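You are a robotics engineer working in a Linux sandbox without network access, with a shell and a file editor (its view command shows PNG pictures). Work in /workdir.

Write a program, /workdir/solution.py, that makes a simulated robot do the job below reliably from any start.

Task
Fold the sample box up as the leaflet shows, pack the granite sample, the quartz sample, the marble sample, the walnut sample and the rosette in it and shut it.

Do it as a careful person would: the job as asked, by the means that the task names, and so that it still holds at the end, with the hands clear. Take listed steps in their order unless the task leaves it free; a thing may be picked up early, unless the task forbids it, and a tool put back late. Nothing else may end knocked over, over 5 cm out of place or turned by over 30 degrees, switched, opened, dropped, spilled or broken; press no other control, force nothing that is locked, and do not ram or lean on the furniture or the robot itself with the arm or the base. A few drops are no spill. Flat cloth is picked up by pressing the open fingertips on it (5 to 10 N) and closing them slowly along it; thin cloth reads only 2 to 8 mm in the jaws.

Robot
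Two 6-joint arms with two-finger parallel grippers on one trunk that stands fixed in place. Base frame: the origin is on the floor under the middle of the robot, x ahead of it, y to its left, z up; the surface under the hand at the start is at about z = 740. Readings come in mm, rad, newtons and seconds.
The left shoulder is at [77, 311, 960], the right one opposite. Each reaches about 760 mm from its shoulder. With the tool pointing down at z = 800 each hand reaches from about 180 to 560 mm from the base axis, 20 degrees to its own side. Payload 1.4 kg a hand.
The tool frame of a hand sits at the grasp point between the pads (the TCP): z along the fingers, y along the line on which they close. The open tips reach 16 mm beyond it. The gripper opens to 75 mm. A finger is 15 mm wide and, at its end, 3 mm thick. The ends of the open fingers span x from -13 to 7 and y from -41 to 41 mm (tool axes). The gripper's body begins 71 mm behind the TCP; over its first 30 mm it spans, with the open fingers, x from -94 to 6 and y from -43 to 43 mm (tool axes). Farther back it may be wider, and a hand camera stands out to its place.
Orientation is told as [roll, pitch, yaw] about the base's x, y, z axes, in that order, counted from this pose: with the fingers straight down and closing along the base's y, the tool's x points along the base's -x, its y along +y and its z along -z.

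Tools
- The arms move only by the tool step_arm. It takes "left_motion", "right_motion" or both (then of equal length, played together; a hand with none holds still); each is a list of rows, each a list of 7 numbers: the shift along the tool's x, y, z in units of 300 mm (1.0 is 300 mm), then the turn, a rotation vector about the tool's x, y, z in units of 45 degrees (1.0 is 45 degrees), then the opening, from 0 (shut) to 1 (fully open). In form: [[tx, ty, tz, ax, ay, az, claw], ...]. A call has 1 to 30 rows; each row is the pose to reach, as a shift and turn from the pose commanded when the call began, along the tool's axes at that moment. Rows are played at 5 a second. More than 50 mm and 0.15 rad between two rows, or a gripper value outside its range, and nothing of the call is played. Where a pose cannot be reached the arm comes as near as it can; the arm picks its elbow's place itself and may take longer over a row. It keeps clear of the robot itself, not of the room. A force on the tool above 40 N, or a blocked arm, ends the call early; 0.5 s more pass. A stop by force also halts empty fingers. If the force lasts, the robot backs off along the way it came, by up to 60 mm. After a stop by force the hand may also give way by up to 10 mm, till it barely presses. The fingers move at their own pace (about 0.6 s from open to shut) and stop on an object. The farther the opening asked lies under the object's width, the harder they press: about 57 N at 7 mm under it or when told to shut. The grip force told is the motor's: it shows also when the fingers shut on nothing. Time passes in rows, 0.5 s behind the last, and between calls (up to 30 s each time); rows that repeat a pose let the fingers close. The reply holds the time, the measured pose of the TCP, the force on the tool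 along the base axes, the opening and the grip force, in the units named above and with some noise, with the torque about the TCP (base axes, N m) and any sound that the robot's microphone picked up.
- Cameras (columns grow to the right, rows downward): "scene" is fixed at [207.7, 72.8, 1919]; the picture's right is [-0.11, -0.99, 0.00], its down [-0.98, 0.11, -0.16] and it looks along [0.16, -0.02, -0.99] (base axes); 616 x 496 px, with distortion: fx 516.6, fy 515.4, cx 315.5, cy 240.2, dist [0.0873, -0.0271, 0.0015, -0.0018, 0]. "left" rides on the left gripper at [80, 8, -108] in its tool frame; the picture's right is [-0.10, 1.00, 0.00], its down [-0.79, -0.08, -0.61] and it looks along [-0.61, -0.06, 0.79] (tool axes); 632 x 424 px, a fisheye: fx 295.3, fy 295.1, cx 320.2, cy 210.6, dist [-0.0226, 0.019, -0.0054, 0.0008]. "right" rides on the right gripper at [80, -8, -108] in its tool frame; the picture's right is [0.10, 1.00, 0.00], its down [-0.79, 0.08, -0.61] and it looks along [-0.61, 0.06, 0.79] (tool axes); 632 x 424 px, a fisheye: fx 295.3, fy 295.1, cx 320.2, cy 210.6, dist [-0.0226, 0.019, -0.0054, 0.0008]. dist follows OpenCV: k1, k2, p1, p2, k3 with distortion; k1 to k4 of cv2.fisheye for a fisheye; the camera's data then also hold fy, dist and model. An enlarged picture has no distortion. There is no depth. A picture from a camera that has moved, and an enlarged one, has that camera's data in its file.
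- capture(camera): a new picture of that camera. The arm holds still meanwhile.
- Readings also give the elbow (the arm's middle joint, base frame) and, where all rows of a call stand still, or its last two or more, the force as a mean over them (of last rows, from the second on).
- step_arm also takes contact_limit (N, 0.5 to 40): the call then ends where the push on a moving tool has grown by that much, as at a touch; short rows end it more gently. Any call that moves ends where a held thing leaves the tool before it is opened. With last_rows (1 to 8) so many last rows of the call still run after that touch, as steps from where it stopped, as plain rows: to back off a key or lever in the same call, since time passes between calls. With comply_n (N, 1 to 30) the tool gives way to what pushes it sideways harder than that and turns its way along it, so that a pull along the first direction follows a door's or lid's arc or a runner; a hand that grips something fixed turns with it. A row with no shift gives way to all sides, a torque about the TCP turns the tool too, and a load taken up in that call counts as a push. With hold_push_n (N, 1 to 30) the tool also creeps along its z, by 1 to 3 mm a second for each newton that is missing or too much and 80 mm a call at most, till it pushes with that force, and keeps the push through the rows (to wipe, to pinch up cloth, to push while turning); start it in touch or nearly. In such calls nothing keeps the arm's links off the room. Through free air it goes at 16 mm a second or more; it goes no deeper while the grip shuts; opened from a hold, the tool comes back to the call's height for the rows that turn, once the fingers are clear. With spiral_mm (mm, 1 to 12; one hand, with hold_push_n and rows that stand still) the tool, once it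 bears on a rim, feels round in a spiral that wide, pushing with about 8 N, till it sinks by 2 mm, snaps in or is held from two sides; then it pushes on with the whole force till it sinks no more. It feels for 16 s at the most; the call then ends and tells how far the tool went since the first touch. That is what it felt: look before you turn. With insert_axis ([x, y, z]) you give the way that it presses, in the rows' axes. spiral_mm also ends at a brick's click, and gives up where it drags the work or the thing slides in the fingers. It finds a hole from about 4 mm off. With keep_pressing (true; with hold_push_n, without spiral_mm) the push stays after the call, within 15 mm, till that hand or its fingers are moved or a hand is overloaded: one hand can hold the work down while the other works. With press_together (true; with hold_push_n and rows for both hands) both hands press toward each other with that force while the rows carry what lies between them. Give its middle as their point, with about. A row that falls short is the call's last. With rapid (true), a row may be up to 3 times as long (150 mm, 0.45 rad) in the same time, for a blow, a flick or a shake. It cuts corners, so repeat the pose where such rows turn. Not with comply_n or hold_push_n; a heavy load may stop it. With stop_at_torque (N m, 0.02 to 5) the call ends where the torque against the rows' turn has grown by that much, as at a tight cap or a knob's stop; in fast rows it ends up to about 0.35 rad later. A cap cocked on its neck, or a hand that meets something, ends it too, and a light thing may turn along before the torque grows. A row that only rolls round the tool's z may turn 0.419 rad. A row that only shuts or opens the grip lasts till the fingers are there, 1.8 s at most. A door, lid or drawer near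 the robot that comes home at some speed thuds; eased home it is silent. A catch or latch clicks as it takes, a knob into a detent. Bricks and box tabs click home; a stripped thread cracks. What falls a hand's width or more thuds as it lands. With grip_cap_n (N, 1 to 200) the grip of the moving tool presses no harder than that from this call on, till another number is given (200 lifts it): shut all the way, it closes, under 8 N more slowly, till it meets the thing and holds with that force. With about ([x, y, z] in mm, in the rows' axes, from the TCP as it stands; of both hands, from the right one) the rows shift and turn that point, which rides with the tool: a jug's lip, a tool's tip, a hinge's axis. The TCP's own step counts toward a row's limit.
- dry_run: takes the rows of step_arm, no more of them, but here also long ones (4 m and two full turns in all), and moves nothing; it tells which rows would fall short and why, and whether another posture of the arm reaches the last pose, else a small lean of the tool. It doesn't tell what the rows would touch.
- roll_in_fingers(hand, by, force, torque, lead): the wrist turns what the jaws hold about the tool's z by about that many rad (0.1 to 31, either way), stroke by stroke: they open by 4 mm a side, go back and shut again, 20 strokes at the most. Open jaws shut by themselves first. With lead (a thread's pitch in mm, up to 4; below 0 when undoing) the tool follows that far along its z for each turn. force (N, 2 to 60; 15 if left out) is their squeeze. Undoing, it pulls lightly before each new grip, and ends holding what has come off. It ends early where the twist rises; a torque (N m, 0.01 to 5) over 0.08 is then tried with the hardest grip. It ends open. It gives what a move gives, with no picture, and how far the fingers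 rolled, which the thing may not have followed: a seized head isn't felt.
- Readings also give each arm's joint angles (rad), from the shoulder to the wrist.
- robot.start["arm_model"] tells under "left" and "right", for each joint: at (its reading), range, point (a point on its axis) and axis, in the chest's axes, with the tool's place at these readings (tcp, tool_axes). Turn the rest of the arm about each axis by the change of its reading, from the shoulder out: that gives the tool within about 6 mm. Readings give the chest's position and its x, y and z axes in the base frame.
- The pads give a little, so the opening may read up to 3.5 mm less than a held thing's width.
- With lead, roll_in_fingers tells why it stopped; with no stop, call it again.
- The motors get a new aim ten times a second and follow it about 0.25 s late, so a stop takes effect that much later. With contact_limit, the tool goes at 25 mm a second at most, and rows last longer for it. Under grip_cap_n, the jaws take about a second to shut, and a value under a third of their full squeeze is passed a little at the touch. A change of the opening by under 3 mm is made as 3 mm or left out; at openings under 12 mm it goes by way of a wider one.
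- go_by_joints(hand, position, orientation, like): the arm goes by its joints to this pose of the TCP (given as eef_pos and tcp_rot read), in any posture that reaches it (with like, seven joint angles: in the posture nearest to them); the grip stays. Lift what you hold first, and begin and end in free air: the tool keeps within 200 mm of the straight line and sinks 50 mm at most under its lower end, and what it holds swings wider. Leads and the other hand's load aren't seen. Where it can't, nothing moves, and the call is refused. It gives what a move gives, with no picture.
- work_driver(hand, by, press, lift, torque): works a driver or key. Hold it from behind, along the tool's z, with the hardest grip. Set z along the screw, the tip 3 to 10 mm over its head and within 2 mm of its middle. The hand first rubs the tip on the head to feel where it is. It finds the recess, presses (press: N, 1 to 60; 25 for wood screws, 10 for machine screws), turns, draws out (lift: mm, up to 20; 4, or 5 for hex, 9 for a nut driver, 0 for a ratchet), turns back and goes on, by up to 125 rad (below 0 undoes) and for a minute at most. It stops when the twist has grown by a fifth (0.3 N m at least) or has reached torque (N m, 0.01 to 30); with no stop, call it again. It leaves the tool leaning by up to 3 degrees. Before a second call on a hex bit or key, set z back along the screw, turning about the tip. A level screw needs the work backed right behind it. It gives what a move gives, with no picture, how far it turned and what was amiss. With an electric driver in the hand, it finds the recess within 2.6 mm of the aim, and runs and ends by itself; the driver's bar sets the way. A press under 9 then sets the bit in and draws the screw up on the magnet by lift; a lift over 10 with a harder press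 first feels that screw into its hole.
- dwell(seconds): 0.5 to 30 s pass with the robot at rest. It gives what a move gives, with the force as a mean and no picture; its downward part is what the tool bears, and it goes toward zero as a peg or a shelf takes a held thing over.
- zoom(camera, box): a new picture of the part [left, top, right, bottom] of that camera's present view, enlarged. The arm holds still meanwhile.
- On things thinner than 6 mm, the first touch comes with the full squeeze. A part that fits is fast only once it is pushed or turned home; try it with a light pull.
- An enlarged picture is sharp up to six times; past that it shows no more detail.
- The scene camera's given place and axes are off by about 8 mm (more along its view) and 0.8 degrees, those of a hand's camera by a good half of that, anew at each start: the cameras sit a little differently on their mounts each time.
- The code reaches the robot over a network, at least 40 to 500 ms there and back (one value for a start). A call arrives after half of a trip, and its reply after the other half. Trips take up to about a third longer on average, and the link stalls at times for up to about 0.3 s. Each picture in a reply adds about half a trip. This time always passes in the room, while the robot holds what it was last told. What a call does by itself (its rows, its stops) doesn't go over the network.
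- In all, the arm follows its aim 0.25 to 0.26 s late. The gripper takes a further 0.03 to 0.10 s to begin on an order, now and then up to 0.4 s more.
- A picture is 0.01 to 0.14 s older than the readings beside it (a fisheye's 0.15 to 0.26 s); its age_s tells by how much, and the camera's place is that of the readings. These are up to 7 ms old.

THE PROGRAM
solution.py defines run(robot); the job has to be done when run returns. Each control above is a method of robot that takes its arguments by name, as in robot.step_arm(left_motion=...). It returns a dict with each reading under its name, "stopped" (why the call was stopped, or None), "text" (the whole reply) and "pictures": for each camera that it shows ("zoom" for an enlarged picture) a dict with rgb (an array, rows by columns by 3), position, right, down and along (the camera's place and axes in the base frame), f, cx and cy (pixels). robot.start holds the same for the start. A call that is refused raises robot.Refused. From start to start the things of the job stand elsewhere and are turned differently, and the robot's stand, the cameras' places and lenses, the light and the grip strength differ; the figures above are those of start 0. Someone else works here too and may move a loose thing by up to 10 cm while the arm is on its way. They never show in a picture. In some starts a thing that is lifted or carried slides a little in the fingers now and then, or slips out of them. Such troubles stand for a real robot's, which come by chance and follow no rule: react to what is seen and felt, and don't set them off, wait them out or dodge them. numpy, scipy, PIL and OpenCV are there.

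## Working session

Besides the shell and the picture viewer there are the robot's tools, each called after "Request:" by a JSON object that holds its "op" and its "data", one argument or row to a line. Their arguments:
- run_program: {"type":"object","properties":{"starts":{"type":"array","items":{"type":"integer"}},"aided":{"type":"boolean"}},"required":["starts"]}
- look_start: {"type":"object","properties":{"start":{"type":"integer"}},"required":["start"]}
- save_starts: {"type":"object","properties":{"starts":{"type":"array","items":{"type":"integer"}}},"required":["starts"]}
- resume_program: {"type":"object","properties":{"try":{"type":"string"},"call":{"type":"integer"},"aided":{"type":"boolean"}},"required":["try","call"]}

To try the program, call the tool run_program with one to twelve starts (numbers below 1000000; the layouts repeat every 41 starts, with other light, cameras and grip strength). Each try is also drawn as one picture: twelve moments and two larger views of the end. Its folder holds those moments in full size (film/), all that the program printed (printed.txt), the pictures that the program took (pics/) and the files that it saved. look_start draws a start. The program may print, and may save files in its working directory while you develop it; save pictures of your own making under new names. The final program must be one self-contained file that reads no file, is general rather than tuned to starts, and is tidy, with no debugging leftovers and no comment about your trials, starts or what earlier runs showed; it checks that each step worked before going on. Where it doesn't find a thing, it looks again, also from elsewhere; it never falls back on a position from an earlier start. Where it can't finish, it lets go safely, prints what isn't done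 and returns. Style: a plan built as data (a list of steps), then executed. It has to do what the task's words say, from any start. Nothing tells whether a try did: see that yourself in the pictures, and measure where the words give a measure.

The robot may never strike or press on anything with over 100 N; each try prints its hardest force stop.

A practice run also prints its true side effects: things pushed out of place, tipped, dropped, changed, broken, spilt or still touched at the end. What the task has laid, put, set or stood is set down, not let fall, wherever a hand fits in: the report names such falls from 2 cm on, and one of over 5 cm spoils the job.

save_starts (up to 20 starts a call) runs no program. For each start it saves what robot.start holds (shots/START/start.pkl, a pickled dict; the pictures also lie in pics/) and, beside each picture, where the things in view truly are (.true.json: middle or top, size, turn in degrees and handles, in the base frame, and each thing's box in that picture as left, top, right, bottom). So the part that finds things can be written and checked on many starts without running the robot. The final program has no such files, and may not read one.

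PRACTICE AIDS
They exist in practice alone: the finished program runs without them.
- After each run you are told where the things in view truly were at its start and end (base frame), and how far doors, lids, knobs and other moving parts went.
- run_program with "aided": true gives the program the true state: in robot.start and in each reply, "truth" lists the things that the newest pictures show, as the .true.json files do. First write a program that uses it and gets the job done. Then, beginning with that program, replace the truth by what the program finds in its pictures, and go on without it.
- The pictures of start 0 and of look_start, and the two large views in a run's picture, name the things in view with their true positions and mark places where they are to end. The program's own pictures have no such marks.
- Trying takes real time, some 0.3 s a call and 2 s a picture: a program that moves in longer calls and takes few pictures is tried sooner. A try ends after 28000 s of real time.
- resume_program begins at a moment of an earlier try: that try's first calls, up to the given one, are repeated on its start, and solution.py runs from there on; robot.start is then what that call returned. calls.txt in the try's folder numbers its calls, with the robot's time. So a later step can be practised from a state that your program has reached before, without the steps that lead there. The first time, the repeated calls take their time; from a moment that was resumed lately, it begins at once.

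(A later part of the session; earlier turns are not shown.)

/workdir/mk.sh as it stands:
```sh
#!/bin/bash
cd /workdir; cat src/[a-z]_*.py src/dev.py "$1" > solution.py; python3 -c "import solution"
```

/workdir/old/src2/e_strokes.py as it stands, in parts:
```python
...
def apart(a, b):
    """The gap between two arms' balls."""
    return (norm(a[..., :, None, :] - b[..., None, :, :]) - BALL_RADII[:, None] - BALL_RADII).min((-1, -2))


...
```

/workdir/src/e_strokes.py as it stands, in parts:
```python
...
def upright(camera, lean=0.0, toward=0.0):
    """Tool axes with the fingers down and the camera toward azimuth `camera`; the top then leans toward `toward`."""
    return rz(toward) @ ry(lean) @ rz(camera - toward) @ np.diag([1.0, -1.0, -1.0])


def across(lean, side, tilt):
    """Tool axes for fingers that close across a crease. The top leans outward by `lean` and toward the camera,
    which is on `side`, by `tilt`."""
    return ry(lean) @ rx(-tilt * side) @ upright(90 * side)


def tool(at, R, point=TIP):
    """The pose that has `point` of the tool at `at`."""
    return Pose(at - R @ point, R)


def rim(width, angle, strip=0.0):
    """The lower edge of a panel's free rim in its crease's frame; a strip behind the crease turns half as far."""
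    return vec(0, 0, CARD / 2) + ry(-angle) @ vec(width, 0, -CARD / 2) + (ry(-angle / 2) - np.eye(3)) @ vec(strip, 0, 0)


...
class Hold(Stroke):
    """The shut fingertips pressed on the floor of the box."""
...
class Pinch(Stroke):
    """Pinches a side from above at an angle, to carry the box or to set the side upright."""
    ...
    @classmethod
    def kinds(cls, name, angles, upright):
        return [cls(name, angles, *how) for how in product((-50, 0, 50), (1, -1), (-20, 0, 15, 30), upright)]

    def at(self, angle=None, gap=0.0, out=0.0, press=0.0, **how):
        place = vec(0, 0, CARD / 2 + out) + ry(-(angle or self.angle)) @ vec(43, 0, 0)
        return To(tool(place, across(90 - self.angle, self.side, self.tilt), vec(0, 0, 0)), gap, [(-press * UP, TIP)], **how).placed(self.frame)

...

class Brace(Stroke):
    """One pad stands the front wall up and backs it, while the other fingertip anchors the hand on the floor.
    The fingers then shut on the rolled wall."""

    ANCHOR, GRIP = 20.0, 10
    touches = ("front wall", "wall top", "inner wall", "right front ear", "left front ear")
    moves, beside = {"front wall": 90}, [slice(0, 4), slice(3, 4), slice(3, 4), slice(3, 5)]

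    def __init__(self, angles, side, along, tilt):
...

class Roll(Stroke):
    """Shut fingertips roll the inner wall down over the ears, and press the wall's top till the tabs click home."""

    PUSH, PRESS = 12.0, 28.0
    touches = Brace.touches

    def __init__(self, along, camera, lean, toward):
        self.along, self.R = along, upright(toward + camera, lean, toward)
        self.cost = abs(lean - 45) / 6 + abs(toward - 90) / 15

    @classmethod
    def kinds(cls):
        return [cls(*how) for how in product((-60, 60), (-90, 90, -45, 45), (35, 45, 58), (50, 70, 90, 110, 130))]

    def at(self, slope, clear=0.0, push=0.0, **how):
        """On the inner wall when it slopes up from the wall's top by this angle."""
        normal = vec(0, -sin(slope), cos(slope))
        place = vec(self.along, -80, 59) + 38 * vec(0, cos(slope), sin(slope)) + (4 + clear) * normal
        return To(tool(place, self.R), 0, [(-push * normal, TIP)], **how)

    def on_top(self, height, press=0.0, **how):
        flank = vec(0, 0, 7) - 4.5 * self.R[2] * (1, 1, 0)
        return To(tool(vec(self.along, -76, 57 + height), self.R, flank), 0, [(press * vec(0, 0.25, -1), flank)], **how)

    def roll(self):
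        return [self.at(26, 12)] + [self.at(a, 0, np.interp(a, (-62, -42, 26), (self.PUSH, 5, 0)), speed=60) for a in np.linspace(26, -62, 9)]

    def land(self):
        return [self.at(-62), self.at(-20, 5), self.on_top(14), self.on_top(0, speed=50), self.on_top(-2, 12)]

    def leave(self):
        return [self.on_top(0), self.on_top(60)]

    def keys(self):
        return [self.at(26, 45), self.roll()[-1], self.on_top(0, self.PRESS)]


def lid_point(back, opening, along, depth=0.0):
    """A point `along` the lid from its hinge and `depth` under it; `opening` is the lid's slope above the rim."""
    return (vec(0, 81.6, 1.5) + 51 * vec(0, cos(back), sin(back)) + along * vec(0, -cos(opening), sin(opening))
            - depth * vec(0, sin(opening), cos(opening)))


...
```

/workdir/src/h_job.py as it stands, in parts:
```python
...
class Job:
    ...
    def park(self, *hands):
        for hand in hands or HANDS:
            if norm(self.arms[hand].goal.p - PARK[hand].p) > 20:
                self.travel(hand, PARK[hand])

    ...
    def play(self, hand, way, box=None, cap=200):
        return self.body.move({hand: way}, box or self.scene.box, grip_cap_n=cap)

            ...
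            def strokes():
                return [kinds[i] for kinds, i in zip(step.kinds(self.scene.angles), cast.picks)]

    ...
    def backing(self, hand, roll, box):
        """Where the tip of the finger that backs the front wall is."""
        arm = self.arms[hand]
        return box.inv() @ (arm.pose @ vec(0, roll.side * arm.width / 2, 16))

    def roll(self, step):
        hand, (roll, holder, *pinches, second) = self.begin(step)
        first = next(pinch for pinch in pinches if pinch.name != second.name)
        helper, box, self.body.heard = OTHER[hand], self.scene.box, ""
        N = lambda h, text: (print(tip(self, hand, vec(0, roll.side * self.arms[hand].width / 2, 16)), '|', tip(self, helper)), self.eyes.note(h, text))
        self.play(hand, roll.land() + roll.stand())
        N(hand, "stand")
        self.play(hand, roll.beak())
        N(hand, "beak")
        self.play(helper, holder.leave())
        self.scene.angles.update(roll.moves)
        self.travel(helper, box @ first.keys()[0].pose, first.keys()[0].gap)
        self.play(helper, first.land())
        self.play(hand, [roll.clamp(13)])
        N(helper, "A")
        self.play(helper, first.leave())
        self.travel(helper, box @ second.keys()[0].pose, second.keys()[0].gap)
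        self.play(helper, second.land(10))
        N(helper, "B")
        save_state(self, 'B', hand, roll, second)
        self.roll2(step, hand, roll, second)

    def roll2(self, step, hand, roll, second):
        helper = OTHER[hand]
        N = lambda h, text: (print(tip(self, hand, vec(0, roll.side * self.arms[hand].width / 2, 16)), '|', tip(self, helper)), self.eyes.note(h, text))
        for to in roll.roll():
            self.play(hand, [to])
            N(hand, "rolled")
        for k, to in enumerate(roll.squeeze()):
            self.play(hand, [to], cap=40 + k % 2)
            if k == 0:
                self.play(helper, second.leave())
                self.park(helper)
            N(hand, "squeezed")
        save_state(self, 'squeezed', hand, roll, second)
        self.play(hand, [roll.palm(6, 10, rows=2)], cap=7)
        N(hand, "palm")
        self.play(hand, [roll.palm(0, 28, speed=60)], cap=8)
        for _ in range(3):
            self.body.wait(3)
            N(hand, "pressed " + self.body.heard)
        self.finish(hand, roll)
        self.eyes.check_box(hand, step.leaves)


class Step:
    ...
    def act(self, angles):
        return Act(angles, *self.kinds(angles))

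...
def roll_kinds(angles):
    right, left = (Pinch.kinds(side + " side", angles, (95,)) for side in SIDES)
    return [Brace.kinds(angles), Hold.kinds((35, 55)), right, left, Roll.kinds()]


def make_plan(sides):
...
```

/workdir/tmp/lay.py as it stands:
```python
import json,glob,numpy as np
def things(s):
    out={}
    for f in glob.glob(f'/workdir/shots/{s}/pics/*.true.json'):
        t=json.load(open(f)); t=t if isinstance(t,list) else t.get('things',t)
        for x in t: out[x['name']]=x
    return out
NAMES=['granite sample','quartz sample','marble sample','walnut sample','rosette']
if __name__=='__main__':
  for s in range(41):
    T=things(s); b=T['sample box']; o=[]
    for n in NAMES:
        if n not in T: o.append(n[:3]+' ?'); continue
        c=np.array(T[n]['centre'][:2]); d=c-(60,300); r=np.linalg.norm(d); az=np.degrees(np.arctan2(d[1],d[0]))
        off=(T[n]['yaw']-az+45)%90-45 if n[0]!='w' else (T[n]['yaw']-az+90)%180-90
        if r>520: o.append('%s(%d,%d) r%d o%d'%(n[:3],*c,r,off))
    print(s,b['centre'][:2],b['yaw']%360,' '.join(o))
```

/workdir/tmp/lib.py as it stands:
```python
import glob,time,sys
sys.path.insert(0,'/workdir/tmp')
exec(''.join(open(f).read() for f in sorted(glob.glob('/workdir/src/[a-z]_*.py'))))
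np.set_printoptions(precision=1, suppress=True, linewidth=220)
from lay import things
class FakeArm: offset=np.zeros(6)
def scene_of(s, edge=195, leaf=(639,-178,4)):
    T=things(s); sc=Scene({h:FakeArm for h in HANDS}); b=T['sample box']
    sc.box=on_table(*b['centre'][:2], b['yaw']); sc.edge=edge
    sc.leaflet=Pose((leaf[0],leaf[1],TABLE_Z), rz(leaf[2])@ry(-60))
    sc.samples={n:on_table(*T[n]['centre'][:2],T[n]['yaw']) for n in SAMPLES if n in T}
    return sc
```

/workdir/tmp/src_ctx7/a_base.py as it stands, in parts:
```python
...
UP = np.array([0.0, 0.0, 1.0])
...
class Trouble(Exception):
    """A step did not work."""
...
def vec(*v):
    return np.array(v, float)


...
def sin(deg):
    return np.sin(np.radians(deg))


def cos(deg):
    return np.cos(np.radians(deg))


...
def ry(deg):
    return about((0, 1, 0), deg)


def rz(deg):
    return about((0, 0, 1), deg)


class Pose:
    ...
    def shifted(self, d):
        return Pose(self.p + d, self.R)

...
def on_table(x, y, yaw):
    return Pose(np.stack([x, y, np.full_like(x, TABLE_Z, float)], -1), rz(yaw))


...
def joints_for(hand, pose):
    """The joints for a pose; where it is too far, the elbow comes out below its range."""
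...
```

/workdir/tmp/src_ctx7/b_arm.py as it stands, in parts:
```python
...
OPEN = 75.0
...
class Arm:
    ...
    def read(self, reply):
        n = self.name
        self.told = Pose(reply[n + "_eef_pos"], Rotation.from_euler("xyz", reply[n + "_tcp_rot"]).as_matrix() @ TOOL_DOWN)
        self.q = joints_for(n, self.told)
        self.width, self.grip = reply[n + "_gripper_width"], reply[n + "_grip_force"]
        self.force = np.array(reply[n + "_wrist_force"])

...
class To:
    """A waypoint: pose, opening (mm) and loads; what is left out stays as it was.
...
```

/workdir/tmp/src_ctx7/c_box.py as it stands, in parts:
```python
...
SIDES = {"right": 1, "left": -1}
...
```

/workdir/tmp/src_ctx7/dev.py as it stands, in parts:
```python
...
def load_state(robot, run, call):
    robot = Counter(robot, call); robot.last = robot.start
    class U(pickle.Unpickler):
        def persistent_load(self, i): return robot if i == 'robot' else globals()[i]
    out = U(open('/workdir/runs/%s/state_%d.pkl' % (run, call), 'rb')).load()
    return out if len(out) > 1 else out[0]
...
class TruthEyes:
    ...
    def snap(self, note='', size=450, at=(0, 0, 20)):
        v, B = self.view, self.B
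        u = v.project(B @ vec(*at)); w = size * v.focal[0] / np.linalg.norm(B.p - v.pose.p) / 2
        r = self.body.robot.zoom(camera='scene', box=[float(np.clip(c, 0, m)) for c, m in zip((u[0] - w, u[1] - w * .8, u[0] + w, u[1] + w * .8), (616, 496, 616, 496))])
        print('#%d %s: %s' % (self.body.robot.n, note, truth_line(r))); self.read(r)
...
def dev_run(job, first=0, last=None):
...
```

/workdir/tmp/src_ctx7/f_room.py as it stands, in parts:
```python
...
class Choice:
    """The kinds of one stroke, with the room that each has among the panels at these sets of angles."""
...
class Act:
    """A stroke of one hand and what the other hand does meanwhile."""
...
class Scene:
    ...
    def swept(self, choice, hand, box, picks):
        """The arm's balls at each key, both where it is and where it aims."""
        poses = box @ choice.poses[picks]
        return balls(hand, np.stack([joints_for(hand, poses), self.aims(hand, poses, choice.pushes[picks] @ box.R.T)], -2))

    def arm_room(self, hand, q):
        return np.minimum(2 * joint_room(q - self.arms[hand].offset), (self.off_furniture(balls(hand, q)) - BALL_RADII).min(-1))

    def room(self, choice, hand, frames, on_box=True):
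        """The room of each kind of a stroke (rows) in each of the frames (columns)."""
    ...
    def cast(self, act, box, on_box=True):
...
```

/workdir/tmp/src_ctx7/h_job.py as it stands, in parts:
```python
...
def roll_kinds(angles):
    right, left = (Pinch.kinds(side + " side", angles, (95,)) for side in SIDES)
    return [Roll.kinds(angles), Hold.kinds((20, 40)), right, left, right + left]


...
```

```bash
cd /workdir; python3 - <<'E'
p='/workdir/src/e_strokes.py'; s=open(p).read()
new='''class Nudge(Stroke):
    """The flank of the shut fingers pushes a side upright by its rim."""

    PUSH = 6.5

    def __init__(self, wall, angles, along, camera, lean, toward):
        self.sign, self.along, self.rest = SIDES[wall], along, angles[wall + " side"]
        self.R = upright(toward + camera, lean, toward)
        inward = self.R.T @ vec(-self.sign, 0, 0)
        self.flank = vec(6 if inward[0] > -0.05 else -20, 5 * np.sign(inward[1]), 2)
        self.touches = (wall + " side",)
        self.cost = 8 * max(-inward[0], 0) + 12 * max(-inward[2], 0)

    @classmethod
    def kinds(cls, wall, angles):
        return [cls(wall, angles, *how) for how in product((-10, 20, 50), range(0, 360, 45), (20, 35, 50), range(0, 360, 30))]

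    def at(self, angle, clear=0.0, height=0.0, push=0.0, **how):
        place = vec(self.sign * (98 + 51 * cos(angle) + clear), self.along, 1.5 + 51 * sin(angle) + height)
        return To(tool(place, self.R, self.flank), 0, [(vec(-self.sign * push, 0, 0), self.flank)], **how)

    def land(self):
        return [self.at(self.rest, 10, 25), self.at(self.rest, 10, speed=80)] + [
            self.at(a, push=np.interp(a, (self.rest, 93), (0, self.PUSH)), speed=60) for a in np.linspace(self.rest, 93, 4)] + [To(rows=2)]

    def leave(self):
        return [self.at(88), self.at(80, 12), self.at(80, 12, 50)]

    def keys(self):
        return [self.at(self.rest, 10, 50), self.at(self.rest, 10), self.at(93, push=self.PUSH)]


class Brace(Stroke):'''
s=s.replace('class Brace(Stroke):',new)
open(p,'w').write(s)
E
cat > tmp/t5.py <<'E'
exec(open('/workdir/tmp/lib.py').read())
sc=scene_of(39); A=sc.angles; sc.samples={}
for st in make_plan(['right','left'])[:-1]: A.update(st.leaves)
M=[Brace(A,*h) for h in product((1,-1),(-65,-35,0,35,65),(-20,0,15,30))]
def nud(w): 
    K=[(h,Nudge(w,A,*h)) for h in product((-10, 20, 50), range(0, 360, 45), (20, 35, 50), range(0, 360, 30))]
    for h,k in K: k.how=h
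    return [k for h,k in K if k.cost<7.5]
RK=[]
for h in product((-70,-45,45,70),(-90,90,-45,45,135,-135),(35,45,58),(30,60,90,120,150)): RK.append(Roll(*h)); RK[-1].how=h
t=time.time(); act=Act(A,M,Hold.kinds((35,55)),nud('right'),nud('left'),RK); print(time.time()-t,[(c.clear>5).sum() for c in act.choices])
main=act.choices[0]
for X,Y in ((400,-60),(350,-30),(380,30),(440,-20)):
 for yaw in (150,165,180,195,210,225,240):
  B=on_table(float(X),float(Y),float(yaw)); R=sc.room(main,'left',B[None])[:,0]
  H=[]
  for ch in act.choices[1:]:
    own=sc.room(ch,'right',B[None])[:,0]; a=np.flatnonzero(own>=min(0,own.max())); H.append((a,own[a],sc.swept(ch,'right',B,a)))
  best=None
  for i in np.flatnonzero(R>0):
   body=sc.swept(main,'left',B,i); o=[R[i]]; how=[]
   for (a,own,sw),keys,ch in zip(H,main.first.beside,act.choices[1:]):
    m=np.minimum(own,apart(sw[:,:,None],body[keys]).min((1,2,3))-4); j=m.argmax(); o.append(m[j]); how.append(getattr(ch.strokes[a[j]],'how',''))
   if best is None or min(o)>min(best[0]): best=o,main.strokes[i],how
  if best and min(best[0])>-5: s=best[1]; print(X,Y,yaw,(s.side,s.along,s.tilt),np.round(best[0]).astype(int),*best[2])
E
time python3 tmp/t5.py
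```

```text
1.9601242542266846 [np.int64(34), np.int64(141), np.int64(421), np.int64(423), np.int64(216)]
real	0m24.617s
user	0m24.144s
sys	0m0.610s
```

```bash
cd /workdir; sed -i 's/min(best\[0\])>-5/min(best[0])>-35/' tmp/t5.py; python3 tmp/t5.py
```

```text
2.0375261306762695 [np.int64(34), np.int64(141), np.int64(421), np.int64(423), np.int64(216)]
400 -60 150 (1, 65, 0) [  9  -9 -29  25 -22]  (50, 0, 35, 150) (-10, 180, 50, 120) (-70, -90, 35, 120)
400 -60 165 (1, -65, 15) [ 25  21   2  -4 -23]  (50, 0, 35, 150) (20, 180, 50, 120) (70, 90, 45, 90)
400 -60 180 (1, -65, 30) [ 25  10   2 -16 -25]  (50, 0, 20, 60) (-10, 270, 35, 90) (70, 90, 35, 60)
400 -60 195 (1, -65, 30) [ 25   8  15 -23 -25]  (50, 0, 20, 60) (50, 0, 35, 30) (70, 90, 35, 60)
400 -60 210 (-1, -65, 0) [ 11 -26  25 -25  -6]  (-10, 180, 50, 60) (50, 315, 35, 30) (45, 90, 35, 30)
400 -60 225 (1, -65, 15) [  0  15  25 -35 -24]  (-10, 135, 35, 90) (50, 315, 35, 30) (70, 135, 35, 120)
350 -30 180 (1, -65, 0) [  2  20 -13 -18 -26]  (-10, 135, 35, 150) (50, 315, 35, 30) (70, -135, 35, 90)
350 -30 195 (1, -65, 0) [  2  20   7 -30 -24]  (20, 135, 20, 150) (50, 315, 35, 30) (70, -135, 35, 90)
380 30 165 (1, -35, 0) [ 25  19 -21   2 -21]  (-10, 0, 35, 120) (20, 180, 50, 120) (70, 90, 45, 90)
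380 30 180 (1, -65, 0) [  2  25   3 -15 -10]  (20, 0, 35, 150) (50, 315, 35, 30) (45, -90, 45, 30)
380 30 195 (1, -65, 0) [  2  25  15 -23  -9]  (50, 0, 20, 60) (50, 315, 35, 30) (45, 90, 45, 60)
380 30 210 (1, -65, 15) [ 25  21  16 -32 -28]  (50, 0, 35, 30) (50, 315, 35, 0) (70, 135, 45, 120)
440 -20 150 (1, 65, 15) [25 -3 -7 25  2]  (20, 90, 35, 90) (-10, 180, 35, 120) (-45, -90, 45, 120)
440 -20 165 (1, 65, 15) [ 25  -4  -6  25 -16]  (20, 90, 35, 90) (20, 270, 35, 90) (-70, -45, 35, 90)
440 -20 180 (1, 65, 15) [ 25 -11 -15  17 -16]  (50, 135, 20, 30) (20, 315, 35, 60) (-70, -45, 45, 90)
440 -20 195 (1, -65, 30) [ 25  10  21 -20 -25]  (50, 45, 35, 30) (50, 0, 35, 30) (70, 90, 35, 60)
440 -20 210 (-1, -35, 0) [  0 -24  23 -26 -11]  (50, 0, 50, 30) (50, 0, 35, 30) (70, 90, 35, 30)
```

```bash
cd /workdir; sed -n '73,100p' runs/054_start39/printed.txt | cut -c1-130; echo; cut -c1-200 runs/055_start39/printed.txt | head -30; echo; cut -c1-200 runs/042_start39/printed.txt | head -30
```

```text
#403 left beak: box [392, -89, 741] y195 t0 IW=62 WT=3 FW=88 LS=64 LFE=99 LBE=62 BW=32 RFE=98 RBE=62
#408 right A: box [392, -90, 742] y194 t0 LS=92 WT=5 IW=67 FW=90 LFE=90 LBE=70 RFE=107 RS=67
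#412 right B: box [393, -90, 741] y195 t0 WT=7 IW=92 RBE=62 FW=90 RS=92 LFE=90 RFE=90 LS=79
#414 left rolled: box [393, -90, 741] y195 t0 WT=13 IW=98 RBE=62 RS=92 FW=91 LFE=91 RFE=90 LS=81
#418 left squeezed: box [393, -90, 741] y195 t0 WT=24 IW=110 FW=90 LFE=91 RFE=90 LS=84 RS=86 LBE=63 RBE=62
#420 left squeezed: box [393, -90, 742] y195 t0 IW=115 WT=28 FW=89 LFE=90 RFE=90 LS=85 RS=85 LBE=63
#422 left squeezed: box [376, -34, 741] y195 t0 IW=109 FW=88 WT=20 LFE=89 RFE=89 LS=84 RS=84 LBE=62 BW=2
#424 left squeezed: box [376, -34, 741] y195 t0 IW=105 FW=87 WT=19 LFE=89 LS=84 RFE=89 RS=84 LBE=62 BW=2
#426 left palm: box [369, -32, 741] y196 t0 RS=71 RFE=72 FW=49 IW=65 WT=12 RBE=62 BW=3 LFE=71 LS=70
#429 left pressed : box [361, -32, 741] y197 t0 RS=71 RFE=71 FW=49 IW=65 WT=12 RBE=62 LFE=71 BW=4 LS=70
#431 left pressed : box [361, -32, 741] y197 t0 RS=71 RFE=71 FW=49 IW=65 WT=12 RBE=62 LFE=71 BW=4 LS=70
#433 left pressed : box [361, -32, 741] y197 t0 RS=71 RFE=71 FW=49 IW=65 WT=12 RBE=62 LFE=71 BW=4 LS=70
#435 left {'front wall': 90, 'wall top': 85, 'inner wall': 95, 'right side': 89, 'left side': 89}: box [361, -32, 741] y197 t0 IW=
  <442 step_arm: None | left hand out of reach, approached as far as the arm can: row 9 (row 9: the arm would meet the other arm; 
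#443 left beak: box [361, -32, 741] y197 t0 IW=62 WT=10 FW=75 LFE=83 LS=66 LBE=62 BW=4 RFE=83 RBE=62
#448 right A: box [367, -59, 749] y197 t3 LS=92 IW=95 WT=-9 LFE=88 FW=51 LBE=62 RFE=69 RS=64
#452 right B: box [374, -61, 748] y197 t3 RS=92 IW=94 WT=-6 LFE=69 FW=47 RBE=62 RFE=88 LS=69
#454 left rolled: box [386, -59, 755] y195 t6 RS=92 IW=94 WT=-2 LFE=77 FW=59 RBE=62 RFE=89 LS=68
#458 left squeezed: box [349, -23, 752] y193 t6 IW=93 LFE=93 FW=68 LS=68 RFE=82 RS=74 LBE=62 BW=6
#460 left squeezed: box [341, -4, 754] y192 t9 IW=93 LFE=105 FW=76 LS=69 RFE=94 RS=74 LBE=62 BW=10
#462 left squeezed: box [344, -2, 757] y191 t11 IW=92 LFE=115 FW=82 LS=71 RFE=103 RS=75 LBE=62 BW=12
#464 left squeezed: box [355, -11, 761] y191 t14 IW=92 LFE=120 FW=85 LS=73 RFE=108 RS=76 LBE=62 BW=14
#466 left palm: box [298, -83, 774] y192 t24 IW=88 WT=3 LFE=79 FW=64 LS=70 RFE=79 RS=71 LBE=62 BW=24
  <467 step_arm: stopped in row 6 (left hand): the held thing left the tool; the commanded pose is now the measured one | stopped 
#469 left pressed : box [290, -109, 742] y191 t0 IW=57 WT=-2 FW=44 LFE=67 RFE=68 LS=69 RS=70 FLAP=70 LBE=62
#471 left pressed : box [290, -109, 742] y191 t0 IW=57 WT=-2 FW=44 LFE=67 RFE=68 LS=69 RS=70 FLAP=70 LBE=62
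#473 left pressed : box [290, -109, 742] y191 t0 IW=57 FW=44 LFE=67 RFE=68 LS=69 RS=70 FLAP=70 LBE=62
#475 left {'front wall': 90, 'wall top': 85, 'inner wall': 95, 'right side': 89, 'left side': 89}: box [298, -118, 741] y196 t0 IW

every row is in reach
every row is in reach
every row is in reach

l tip [  1.4 -83.2  36.9] goal [  0.  -84.3  43.4] F [ 0.6 -3.2 18.5] w 24.2 g 9
chose right (0, 1, -15) room 29
    r tip [ 6.9  6.8 28.9] goal [ 9.5  6.2 29.1] F [ 0.7 -0.4  0.9] w 38.0 g 0
    r tip [-2.5  5.1 29.1] goal [-2.5  6.2 29.5] F [ 5.6 -0.2  0. ] w 2.6 g 54
l tip [  1.9 -82.   34.9] goal [  0.  -84.4  43.2] F [-0.  -4.6 19.3] w 24.6 g 11
#176 right A pinched: box [375, -78, 742] y-166 t0 LS=92 FW=90 IW=74 LFE=90 RFE=103 RS=70
#178 right A free: box [375, -78, 741] y-166 t0 FW=90 IW=75 LS=77 LFE=90 RFE=104 RS=71
chose right (45, -1, 0) room 29
    r tip [10.5 -0.1 27.4] goal [ 7.9 -0.  29. ] F [-0.5  0.5  1.5] w 37.6 g 0
    r tip [-0.1  1.9 27.1] goal [-2.4 -0.  28.7] F [ 5.6 -0.4  6.7] w 2.6 g 54
#182 right B pinched: box [375, -78, 741] y-166 t0 WT=2 FW=90 IW=94 RS=92 LFE=90 RFE=90 LS=78
l tip [  1.6 -82.1  31.8] goal [  0.  -84.3  43.3] F [-0.7 -3.3 18. ] w 24.5 g 11
#183 B: box [375, -78, 741] y-166 t0 WT=2 FW=90 IW=94 RS=92 LFE=90 RFE=90 LS=79
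[state 183] B
l tip [  0.1 -80.   30. ] goal [  0.  -82.8  34.2] F [ 0.3 -8.2  7. ] w 31.4 g 4
#185 48: box [375, -79, 741] y-166 t0 WT=6 FW=90 IW=98 RS=92 LFE=91 RFE=90 LS=80
[state 185] 
l tip [ -0.8 -77.4  30.8] goal [  0.1 -82.6  34.2] F [  2.1 -10.    7.3] w 31.9 g 6
#187 32: box [376, -80, 741] y-166 t0 WT=9 IW=104 FW=90 RS=92 LFE=91 RFE=90 LS=81
[state 187] 
l tip [ -0.6 -75.7  34.5] goal [  0.1 -83.8  33.7] F [ 0.3 -9.8 11.1] w 26.6 g 14
#189 18: box [377, -81, 741] y-166 t0 WT=10 IW=114 FW=90 RS=92 LFE=90 RFE=90 LS=83
[state 189] 
l tip [ -1.  -76.1  34. ] goal [  0.1 -86.   33.6] F [  2.6 -12.8  11.8] w 21.8 g 43
#191 8: box [377, -81, 741] y-166 t0 WT=20 IW=118 FW=90 RS=92 LFE=90 RFE=90 LS=84
[state 191] 
l tip [ -1.4 -76.9  33.8] goal [  0.1 -85.1  34. ] F [-2.3  0.5 14.4] w 13.0 g 26
#193 0: box [377, -81, 741] y-166 t0 WT=37 IW=125 FW=90 RS=92 LFE=90 RFE=90 LS=87
[state 193] 
l tip [ -1.6 -78.6  33. ] goal [  0.  -85.8  34.2] F [-0.2 -0.8 11.8] w 10.4 g 31
```

```bash
cd /workdir; cp src/e_strokes.py tmp/e_strokes_brace.py
python3 - <<'E'
p='/workdir/src/e_strokes.py'; s=open(p).read()
a=s.index('class Nudge(Stroke)'); b=s.index('def lid_point')
new='''class Roll(Stroke):
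    """One finger stands the front wall up and backs it; the other rolls the inner wall down over the ears.
    The palm then presses the tabs into their slots."""

    LEVER = 35.0
    touches = ("front wall", "wall top", "inner wall", "right front ear", "left front ear", "right side", "left side")
    moves, beside = {"front wall": 90}, [slice(0, 4), slice(3, 4), slice(3, 4), slice(3, 5)]

    def __init__(self, angles, side, along, tilt):
        self.side, self.along, self.tilt, self.rest = side, side * along, tilt, min(angles["front wall"], 60)
        self.height, self.cost = 38.0, abs(tilt) / 5

    @classmethod
    def kinds(cls, angles):
        return [cls(angles, s, a, t) for s in (1, -1) for a in (30, 50) for t in (-12, 0, 12)]

    def at(self, y, z, lean, gap, back=(0, 0), lead=(0, 0), shut=False, speed=80, **how):
        """The backing pad's tip is at (y, z); `back` and `lead` are the two fingers' forces."""
        tips = [vec(0, k * self.side * gap / 2, 16) for k in (1, -1)]
        pose = tool(vec(self.along, y, z), rz(-90) @ across(lean, self.side, self.tilt), tips[0])
        return To(pose, 0 if shut else gap, [(vec(0, *f), tip) for f, tip in zip((back, lead), tips)], speed, **how)

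    def behind(self, angle, clear=0.0, out=0.0, gap=OPEN, **how):
        along, normal = vec(-cos(angle), sin(angle)), vec(sin(angle), cos(angle))
        force = (angle - self.rest) * (0.07 * normal - 0.035 * along)
        return self.at(*(vec(-81.6, 1.5) + (38 + out) * along - (1.5 + clear) * normal), 44, gap, force, **how)

    def land(self):
        return [self.behind(self.rest, 5, 80), self.behind(self.rest, 14, 30, speed=150), self.behind(self.rest, 12)]

    def stand(self):
        return [self.behind(a) for a in np.linspace(self.rest, 86, 6)] + [self.behind(86, gap=56, rows=3)]

    def beak(self):
        return [self.at(-85, 40, 65, 60, (4, -2), rows=2), self.at(-84, 40, 65, 25, (4, -2), rows=4), self.clamp()]

    def clamp(self, push=7):
        return self.at(-84, 41, 65, 25, (push, -5), (0, -13), rows=4)

    def over(self, slope, back, lead, clear=0.0, shut=False):
        """The leading tip is on the inner wall where that slopes up from the wall's top by this angle."""
        normal = vec(-sin(slope), cos(slope))
        tip = vec(-81.6 - min(slope, 0) / 15, 59) + self.LEVER * vec(cos(slope), sin(slope)) + (1.5 + clear) * normal
        y, z = tip - (-83, min(self.height, tip[1]))
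        return self.at(-83, tip[1] - z, np.degrees(np.arctan2(z, y)), np.hypot(y, z), back, -lead * normal, shut, rows=3)

    def roll(self):
        return [self.at(-84, self.height, 60, 44, (8, -3), rows=4), self.over(22, (8, -3), 0, 4), self.over(10, (8, -3), 2), self.over(-5, (7, -4), 5)]

    def squeeze(self):
        return [self.over(-25, (7, -5), 6), self.over(-45, (9, -8), 8), self.over(-60, (12, -11), 13),
                self.over(-88, (0, -20), 0, shut=True)]

    def palm(self, height, press=0.0, gap=None, **how):
        corner, pose = vec(-94, 0, -71), tool(vec(self.along, -77.5, 0), rz(-90) @ across(0, self.side, -26))
        return To(pose.shifted(UP * (56 + height - (pose @ corner)[2])), gap, [(-press * UP, corner)], **how)

    def leave(self):
        return [self.palm(0), self.palm(2, gap=30, rows=3), self.palm(70)]

    def keys(self):
        return (self.land()[::2] + [self.stand()[-1], self.clamp(), self.roll()[-1], self.squeeze()[-1]]
                + [self.palm(0, 30, 12), self.palm(70, gap=30)])


'''
s=s[:a]+new+s[b:]
open(p,'w').write(s)
p='/workdir/src/h_job.py'; s=open(p).read()
s=s.replace("return [Brace.kinds(angles), Hold.kinds((35, 55)), right, left, Roll.kinds()]","return [Roll.kinds(angles), Hold.kinds((20, 40)), right, left, right + left]")
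s=s.replace('''        self.play(hand, [roll.clamp(13)])
''','').replace('''        for to in roll.roll():
            self.play(hand, [to])
            N(hand, "rolled")
        for k, to in enumerate(roll.squeeze()):
            self.play(hand, [to], cap=40 + k % 2)
            if k == 0:
                self.play(helper, second.leave())
                self.park(helper)
            N(hand, "squeezed")
''','''        roll.height = self.backing(hand, roll, self.scene.box)[2]
        for to in roll.roll():
            self.play(hand, [to])
            N(hand, "rolled")
        self.play(helper, second.leave())
        self.park(helper)
        N(hand, "alone")
        for to in roll.squeeze():
            self.play(hand, [to])
            N(hand, "squeezed")
''').replace('''        N(hand, "beak")
''','''        N(hand, "beak")
        if any(a.in_doubt for a in self.arms.values()) or abs(self.backing(hand, roll, box)[2] - 38) > 11: raise Trouble('beak')
''')
open(p,'w').write(s)
E
cat > tmp/t5.py <<'E'
exec(open('/workdir/tmp/lib.py').read())
sc=scene_of(39); A=sc.angles; sc.samples={}
for st in make_plan(['right','left'])[:-1]: A.update(st.leaves)
st=make_plan(['right','left'])[-1]
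act=st.act(A); print([(c.clear>5).sum() for c in act.choices],act.choices[0].clear)
for X,Y in ((400,-60),(350,-30),(380,0),(420,60),(350,-100),(420,-120),(440,-40)):
  o=[]
  for yaw in range(120,420,15):
    c=sc.cast(act,on_table(float(X),float(Y),float(yaw)))
    if c.room>-10:o.append('%d:%s%.0f'%(yaw,(c.hand or '-')[0],c.room))
  print(X,Y,*o)
for B in (on_table(400.,-60.,195.),on_table(420.,-60.,210.)):
 main=act.choices[0]; R=sc.room(main,'left',B[None])[:,0]; print(R)
 for i in np.flatnonzero(R>0):
  body=sc.swept(main,'left',B,i); o=[]
  for ch,keys in zip(act.choices[1:],main.first.beside):
    own=sc.room(ch,'right',B[None])[:,0]; ap=apart(sc.swept(ch,'right',B,slice(None))[:,:,None],body[keys]).min((1,2,3))
    j=np.argmax(np.minimum(own,ap)); o.append((int(own[j]),int(ap[j])))
  s=main.strokes[i]; print(s.side,s.along,s.tilt,o)
for w in SIDES:
  K=Pinch.kinds(w+' side',A,(95,)); print(Choice(K,A).clear.astype(int)); print(Choice(K,A,{**A,'front wall':90}).clear.astype(int))
E
python3 tmp/t5.py
```

```text
[np.int64(12), np.int64(137), np.int64(3), np.int64(3), np.int64(6)] [143.9 127.9 108.  143.9 127.9 108.  143.9 127.9 108.  143.9 127.9 108. ]
400 -60 195:l5 210:l3
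350 -30
380 0
420 60 315:r5 345:r0
350 -100 195:l3
420 -120 210:l7 225:l8
440 -40
[  2.5   2.5   2.5  12.5   9.2 -14.5 -14.6 -35.4 -62.8 -19.4 -40.4 -67.7]
1 30 -12 [(25, 35), (18, 43), (2, 8), (2, 15)]
1 30 0 [(25, 38), (18, 32), (25, 15), (2, 5)]
1 30 12 [(25, 43), (18, 21), (25, 34), (9, 16)]
1 50 -12 [(25, 29), (18, 28), (25, 9), (2, 7)]
1 50 0 [(25, 33), (18, 19), (25, 26), (9, 8)]
[ 24.3   0.8 -17.5   9.6 -12.6 -29.4  -6.4  12.3  -8.    8.5   5.7 -15.2]
1 30 -12 [(25, 35), (25, 43), (-24, 1), (2, 15)]
1 30 0 [(25, 38), (25, 32), (-24, 15), (2, 6)]
1 50 -12 [(25, 28), (25, 28), (-24, 9), (2, 7)]
-1 -30 0 [(25, 29), (25, 19), (-24, 32), (25, -15)]
-1 -50 -12 [(25, 27), (25, 9), (-24, 28), (25, -8)]
-1 -50 0 [(25, 31), (25, 26), (-24, 19), (25, -1)]
[-24  -7  57  39  88 110 101  70   1  58  -6 -38 -12  41  64   0  85 -19 -44 -46 -73 -28   2  63]
[-24  -7  -7 -14 -14 -10  -6  -6 -19 -10  -6 -38 -12  41  56   0 -17 -19 -44 -46 -73 -28   2  38]
[-73 -28   2  63  85 -19 -45 -46 -12  41  64   0   1  58  -6 -38  88 110 101  70 -16  -7  57  39]
[-73 -28   2  38 -17 -19 -45 -46 -12  41  56   0 -17 -10  -6 -38 -14 -10  -6  -6 -16  -7  -4 -14]
```

```bash
cd /workdir; python3 - <<'E'
p='/workdir/src/e_strokes.py'; s=open(p).read()
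s=s.replace('''    def kinds(cls, name, angles, upright):
        return [cls(name, angles, *how) for how in product((-50, 0, 50), (1, -1), (-20, 0, 15, 30), upright)]''','''    def kinds(cls, name, angles, upright, places=(-50, 0, 50)):
        return [cls(name, angles, *how) for how in product(places, (1, -1), (-15, 0, 15, 30), upright)]''')
s=s.replace('''moves, beside = {"front wall": 90}, [slice(0, 4)''','''moves, beside = {"front wall": 90, "inner wall": 78}, [slice(0, 4)''')
s=s.replace("ry(-(angle or self.angle)) @ vec(43, 0, 0)","ry(-(angle or self.angle)) @ vec(47, 0, 0)")
open(p,'w').write(s)
p='/workdir/src/h_job.py'; s=open(p).read()
s=s.replace('''Pinch.kinds(side + " side", angles, (95,))''','''Pinch.kinds(side + " side", angles, (95,), (-50, -25, 0, 25, 50))''')
open(p,'w').write(s)
E
sed -i '/^for w in SIDES/,$d' tmp/t5.py; cat >> tmp/t5.py <<'E'
for B in (on_table(400.,-60.,195.),on_table(420.,-60.,210.),on_table(380.,-30.,195.)):
  print(joints_for('left',B@main.poses[1]).round().astype(int).tolist(), sc.arm_room('left',joints_for('left',B@main.poses[1])))
E
python3 tmp/t5.py
```

```text
[np.int64(12), np.int64(156), np.int64(11), np.int64(10), np.int64(21)] [143.9 127.9 108.  143.9 127.9 108.  143.9 127.9 108.  143.9 127.9 108. ]
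400 -60 195:l7 210:l7
350 -30 195:l8 375:r-7
380 0 195:l8 345:r8
420 60 315:r3 345:r0
350 -100 195:l8
420 -120 210:l7 225:l11
440 -40
[  2.5   2.5   2.5  12.5   9.2 -14.5 -14.6 -35.4 -62.8 -19.4 -40.4 -67.7]
1 30 -12 [(25, 35), (24, 28), (25, 23), (7, 27)]
1 30 0 [(25, 38), (24, 27), (25, 33), (7, 24)]
1 30 12 [(25, 43), (24, 26), (25, 30), (25, 8)]
1 50 -12 [(25, 29), (24, 24), (25, 28), (7, 23)]
1 50 0 [(25, 33), (24, 27), (25, 27), (7, 11)]
[ 24.3   0.8 -17.5   9.6 -12.6 -29.4  -6.4  12.3  -8.    8.5   5.7 -15.2]
1 30 -12 [(25, 35), (25, 57), (-26, 23), (7, 27)]
1 30 0 [(25, 38), (25, 47), (-26, 33), (7, 24)]
1 50 -12 [(25, 28), (25, 44), (-26, 28), (7, 23)]
-1 -30 0 [(25, 29), (25, 33), (-26, 47), (7, -1)]
-1 -50 -12 [(25, 27), (25, 28), (-26, 44), (7, 7)]
-1 -50 0 [(25, 31), (25, 41), (-26, 37), (7, 10)]
[[-17, 15, 136, 2, 36, -41], [-26, 31, 131, -14, 32, -50], [-29, 30, 126, -10, 30, -54], [-23, 41, 138, -52, 46, -61], [-34, 32, 112, 14, 18, -52], [-40, 47, 85, 48, 0, -55], [-33, 69, 53, 76, 19, -45], [-33, 64, 48, 87, 19, -45]] [27.9 42.3 49.5 38.6 57.7 70.7 23.8  2.5]
[[-25, 8, 148, -15, 23, -64], [-32, 29, 138, -27, 19, -69], [-34, 28, 132, -20, 18, -71], [-30, 42, 146, -70, 27, -76], [-37, 31, 116, 7, 11, -69], [-41, 48, 84, 49, 0, -71], [-32, 63, 65, 65, 23, -59], [-32, 57, 60, 76, 23, -59]] [ 0.8 28.5 42.4 21.4 58.3 78.9 45.8 24.6]
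[[-12, 11, 141, 4, 38, -35], [-22, 27, 138, -15, 34, -47], [-26, 25, 134, -11, 31, -51], [-19, 39, 145, -54, 49, -57], [-32, 27, 121, 11, 19, -50], [-39, 41, 97, 42, 0, -54], [-31, 61, 70, 68, 18, -43], [-31, 54, 67, 78, 18, -43]] [ 8.6 22.3 29.5 18.6 37.7 50.7 40.6 19.5]
```

```bash
cd /workdir; python3 - <<'E'
p='/workdir/src/e_strokes.py'; s=open(p).read()
s=s.replace("self.behind(self.rest, 5, 80), self.behind(self.rest, 14, 30, speed=150)","self.behind(self.rest, 10, 62), self.behind(self.rest, 14, 30, speed=150)")
s=s.replace("self.palm(2, gap=30, rows=3), self.palm(70)]","self.palm(2, gap=30, rows=3), self.palm(25), self.at(-96, 80, 10, 30)]")
s=s.replace("[self.palm(0, 30, 12), self.palm(70, gap=30)])","[self.palm(0, 30, 12), self.leave()[-1]])")
open(p,'w').write(s)
E
python3 tmp/t5.py | sed -n 2,8p
cat > exp/e32.py <<'E'
def run(robot):
    job = load_state(robot, '058_start39', 384)
    dev_run(job, 19)
    job.park(); job.eyes.snap('end')
E
./mk.sh exp/e32.py
```

```text
400 -60 180:l1 195:l7 210:l7
350 -30 165:l-7 195:l7 375:r-7 390:r-7
380 0 165:l-7 195:l8 345:r8 375:r-7
420 60 315:r3 345:r9
350 -100 195:l7
420 -120 195:l1 210:l9 225:l11
440 -40
```

Request:
{"op": "resume_program", "data": {
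  "try": "058_start39",
  "call": 384,
  "aided": true
}}

```text
start 39: the program crashed; ended at 970 s after 15 calls; force stops 0; side effects: sample box is still touched; sample box roll is still touched; sample box inner is still touched; picture: runs/060_start39/film.png
truly, at the start (base frame, mm): sample box middle [420.0, -113.0, 741.0], turned -165.0 degrees; granite sample middle [377.0, 186.0, 750.0], turned 70.0 degrees; sample box inside top [420.0, -114.0, 743.0], turned -165.0 degrees; quartz sample middle [477.0, 130.0, 750.0], turned -102.0 degrees; marble sample middle [259.0, 308.0, 750.0], turned 135.0 degrees; walnut sample middle [607.0, 226.0, 749.0], turned -94.0 degrees; rosette middle [506.0, 245.0, 750.0], turned -142.0 degrees; sample box right front ear middle [275.0, -39.0, 741.0], turned to -0.0 degrees (shut 90.0, open 0.0); sample box inner wall middle [378.0, 47.0, 741.0], turned to -0.0 degrees (shut 90.0, open 0.0); sample box right side middle [301.0, -143.0, 741.0], turned to 0.0 degrees (shut 90.0, open 0.0); sample box front wall middle [393.0, -9.0, 741.0], turned to -0.0 degrees (shut 90.0, open 0.0); sample box wall top middle [386.0, 19.0, 741.0], turned to -0.0 degrees (shut 90.0, open 0.0); sample box left front ear middle [511.0, 22.0, 741.0], turned to -0.0 degrees (shut 90.0, open 0.0); sample box right back ear middle [328.0, -246.0, 741.0], turned to 0.0 degrees (shut 90.0, open 0.0); sample box back wall middle [447.0, -216.0, 741.0], turned to -0.0 degrees (shut 90.0, open 0.0); sample box left side middle [538.0, -82.0, 741.0], turned to 0.0 degrees (shut 90.0, open 0.0)
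truly, at the end (base frame, mm): sample box middle [440.0, -127.0, 741.0], turned -140.0 degrees; granite sample middle [377.0, 186.0, 750.0], turned 70.0 degrees; sample box inside top [441.0, -129.0, 743.0], turned -140.0 degrees; quartz sample middle [477.0, 130.0, 750.0], turned -102.0 degrees; marble sample middle [259.0, 308.0, 750.0], turned 135.0 degrees; walnut sample middle [607.0, 226.0, 749.0], turned -94.0 degrees; rosette middle [506.0, 245.0, 750.0], turned -142.0 degrees; sample box left front ear middle [447.0, -2.0, 776.0], turned to 62.6 degrees (shut 90.0, open 0.0); sample box inner wall middle [358.0, -30.0, 784.0], turned to 88.5 degrees (shut 90.0, open 0.0); sample box front wall middle [372.0, -46.0, 750.0], turned to 19.3 degrees (shut 90.0, open 0.0); sample box wall top middle [354.0, -26.0, 760.0], turned to 3.2 degrees (shut 90.0, open 0.0); sample box left side middle [523.0, -57.0, 764.0], turned to 61.6 degrees (shut 90.0, open 0.0); sample box left back ear middle [560.0, -139.0, 777.0], turned to 73.4 degrees (shut 90.0, open 0.0); sample box back wall middle [503.0, -202.0, 762.0], turned to 51.6 degrees (shut 90.0, open 0.0); sample box right back ear middle [431.0, -248.0, 777.0], turned to 73.4 degrees (shut 90.0, open 0.0); sample box right front ear middle [316.0, -112.0, 776.0], turned to 63.3 degrees (shut 90.0, open 0.0)
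truly, parts that move: sample box right front ear turns from 90 (shut) to 0 (open) degrees: -0 at the start, -0 to 79.3 on the way, 63.3 at the end; sample box inner wall turns from 90 (shut) to 0 (open) degrees: -0 at the start, -0 to 88.5 on the way, 88.5 at the end; sample box right side turns from 90 (shut) to 0 (open) degrees: 0 at the start, 0 to 63.9 on the way, 63.3 at the end; sample box front wall turns from 90 (shut) to 0 (open) degrees: -0 at the start, -0 to 69.9 on the way, 19.3 at the end; sample box wall top turns from 90 (shut) to 0 (open) degrees: -0 at the start, -0.5 to 3.2 on the way, 3.2 at the end; sample box left front ear turns from 90 (shut) to 0 (open) degrees: -0 at the start, -0 to 79.2 on the way, 62.6 at the end; sample box right back ear turns from 90 (shut) to 0 (open) degrees: 0 at the start, 0 to 73.5 on the way, 73.4 at the end; sample box back wall turns from 90 (shut) to 0 (open) degrees: -0 at the start, -0 to 52.2 on the way, 51.6 at the end
[state 384 t=907] before step 19 roll the inner wall in
l tip [-49.8 -95.3  29.4] goal [-50.  -85.8  39.2] F [ 0.7 -4.4  2.4] w 56.0 g 2 | r tip [-41.4  16.9  -0.4] goal [-45.5  17.4   4.7] F [ 1.1  0.5 17.6] w 0.0 g 42
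#397 left stand: box [440, -127, 741] y220 t0 LFE=75 IW=58 FW=63 LS=62 LBE=73 BW=52 RBE=73 RFE=75
l tip [ -47.9 -109.9   -2. ] goal [-50.  -89.2  29.8] F [-0.2 -1.5 12.3] w 49.6 g 53 | r tip [-41.5  17.1  -0.4] goal [-45.5  17.4   4.7] F [ 1.5  0.8 17.8] w 0.0 g 42
#399 left beak: box [440, -127, 741] y220 t0 LFE=63 IW=88 FW=19 WT=3 LS=62 LBE=73 BW=52 RBE=73 RFE=63
Traceback (most recent call last):
  File "solution.py", line 1675, in run
    dev_run(job, 19)
    ~~~~~~~^^^^^^^^^
  File "solution.py", line 1669, in dev_run
    step.do(job, step)
    ~~~~~~~^^^^^^^^^^^
  File "solution.py", line 1452, in roll
    if any(a.in_doubt for a in self.arms.values()) or abs(self.backing(hand, roll, box)[2] - 38) > 11: raise Trouble('beak')
                                                                                                       ^^^^^^^^^^^^^^^^^^^^^
<run_path>.Trouble: beak
```

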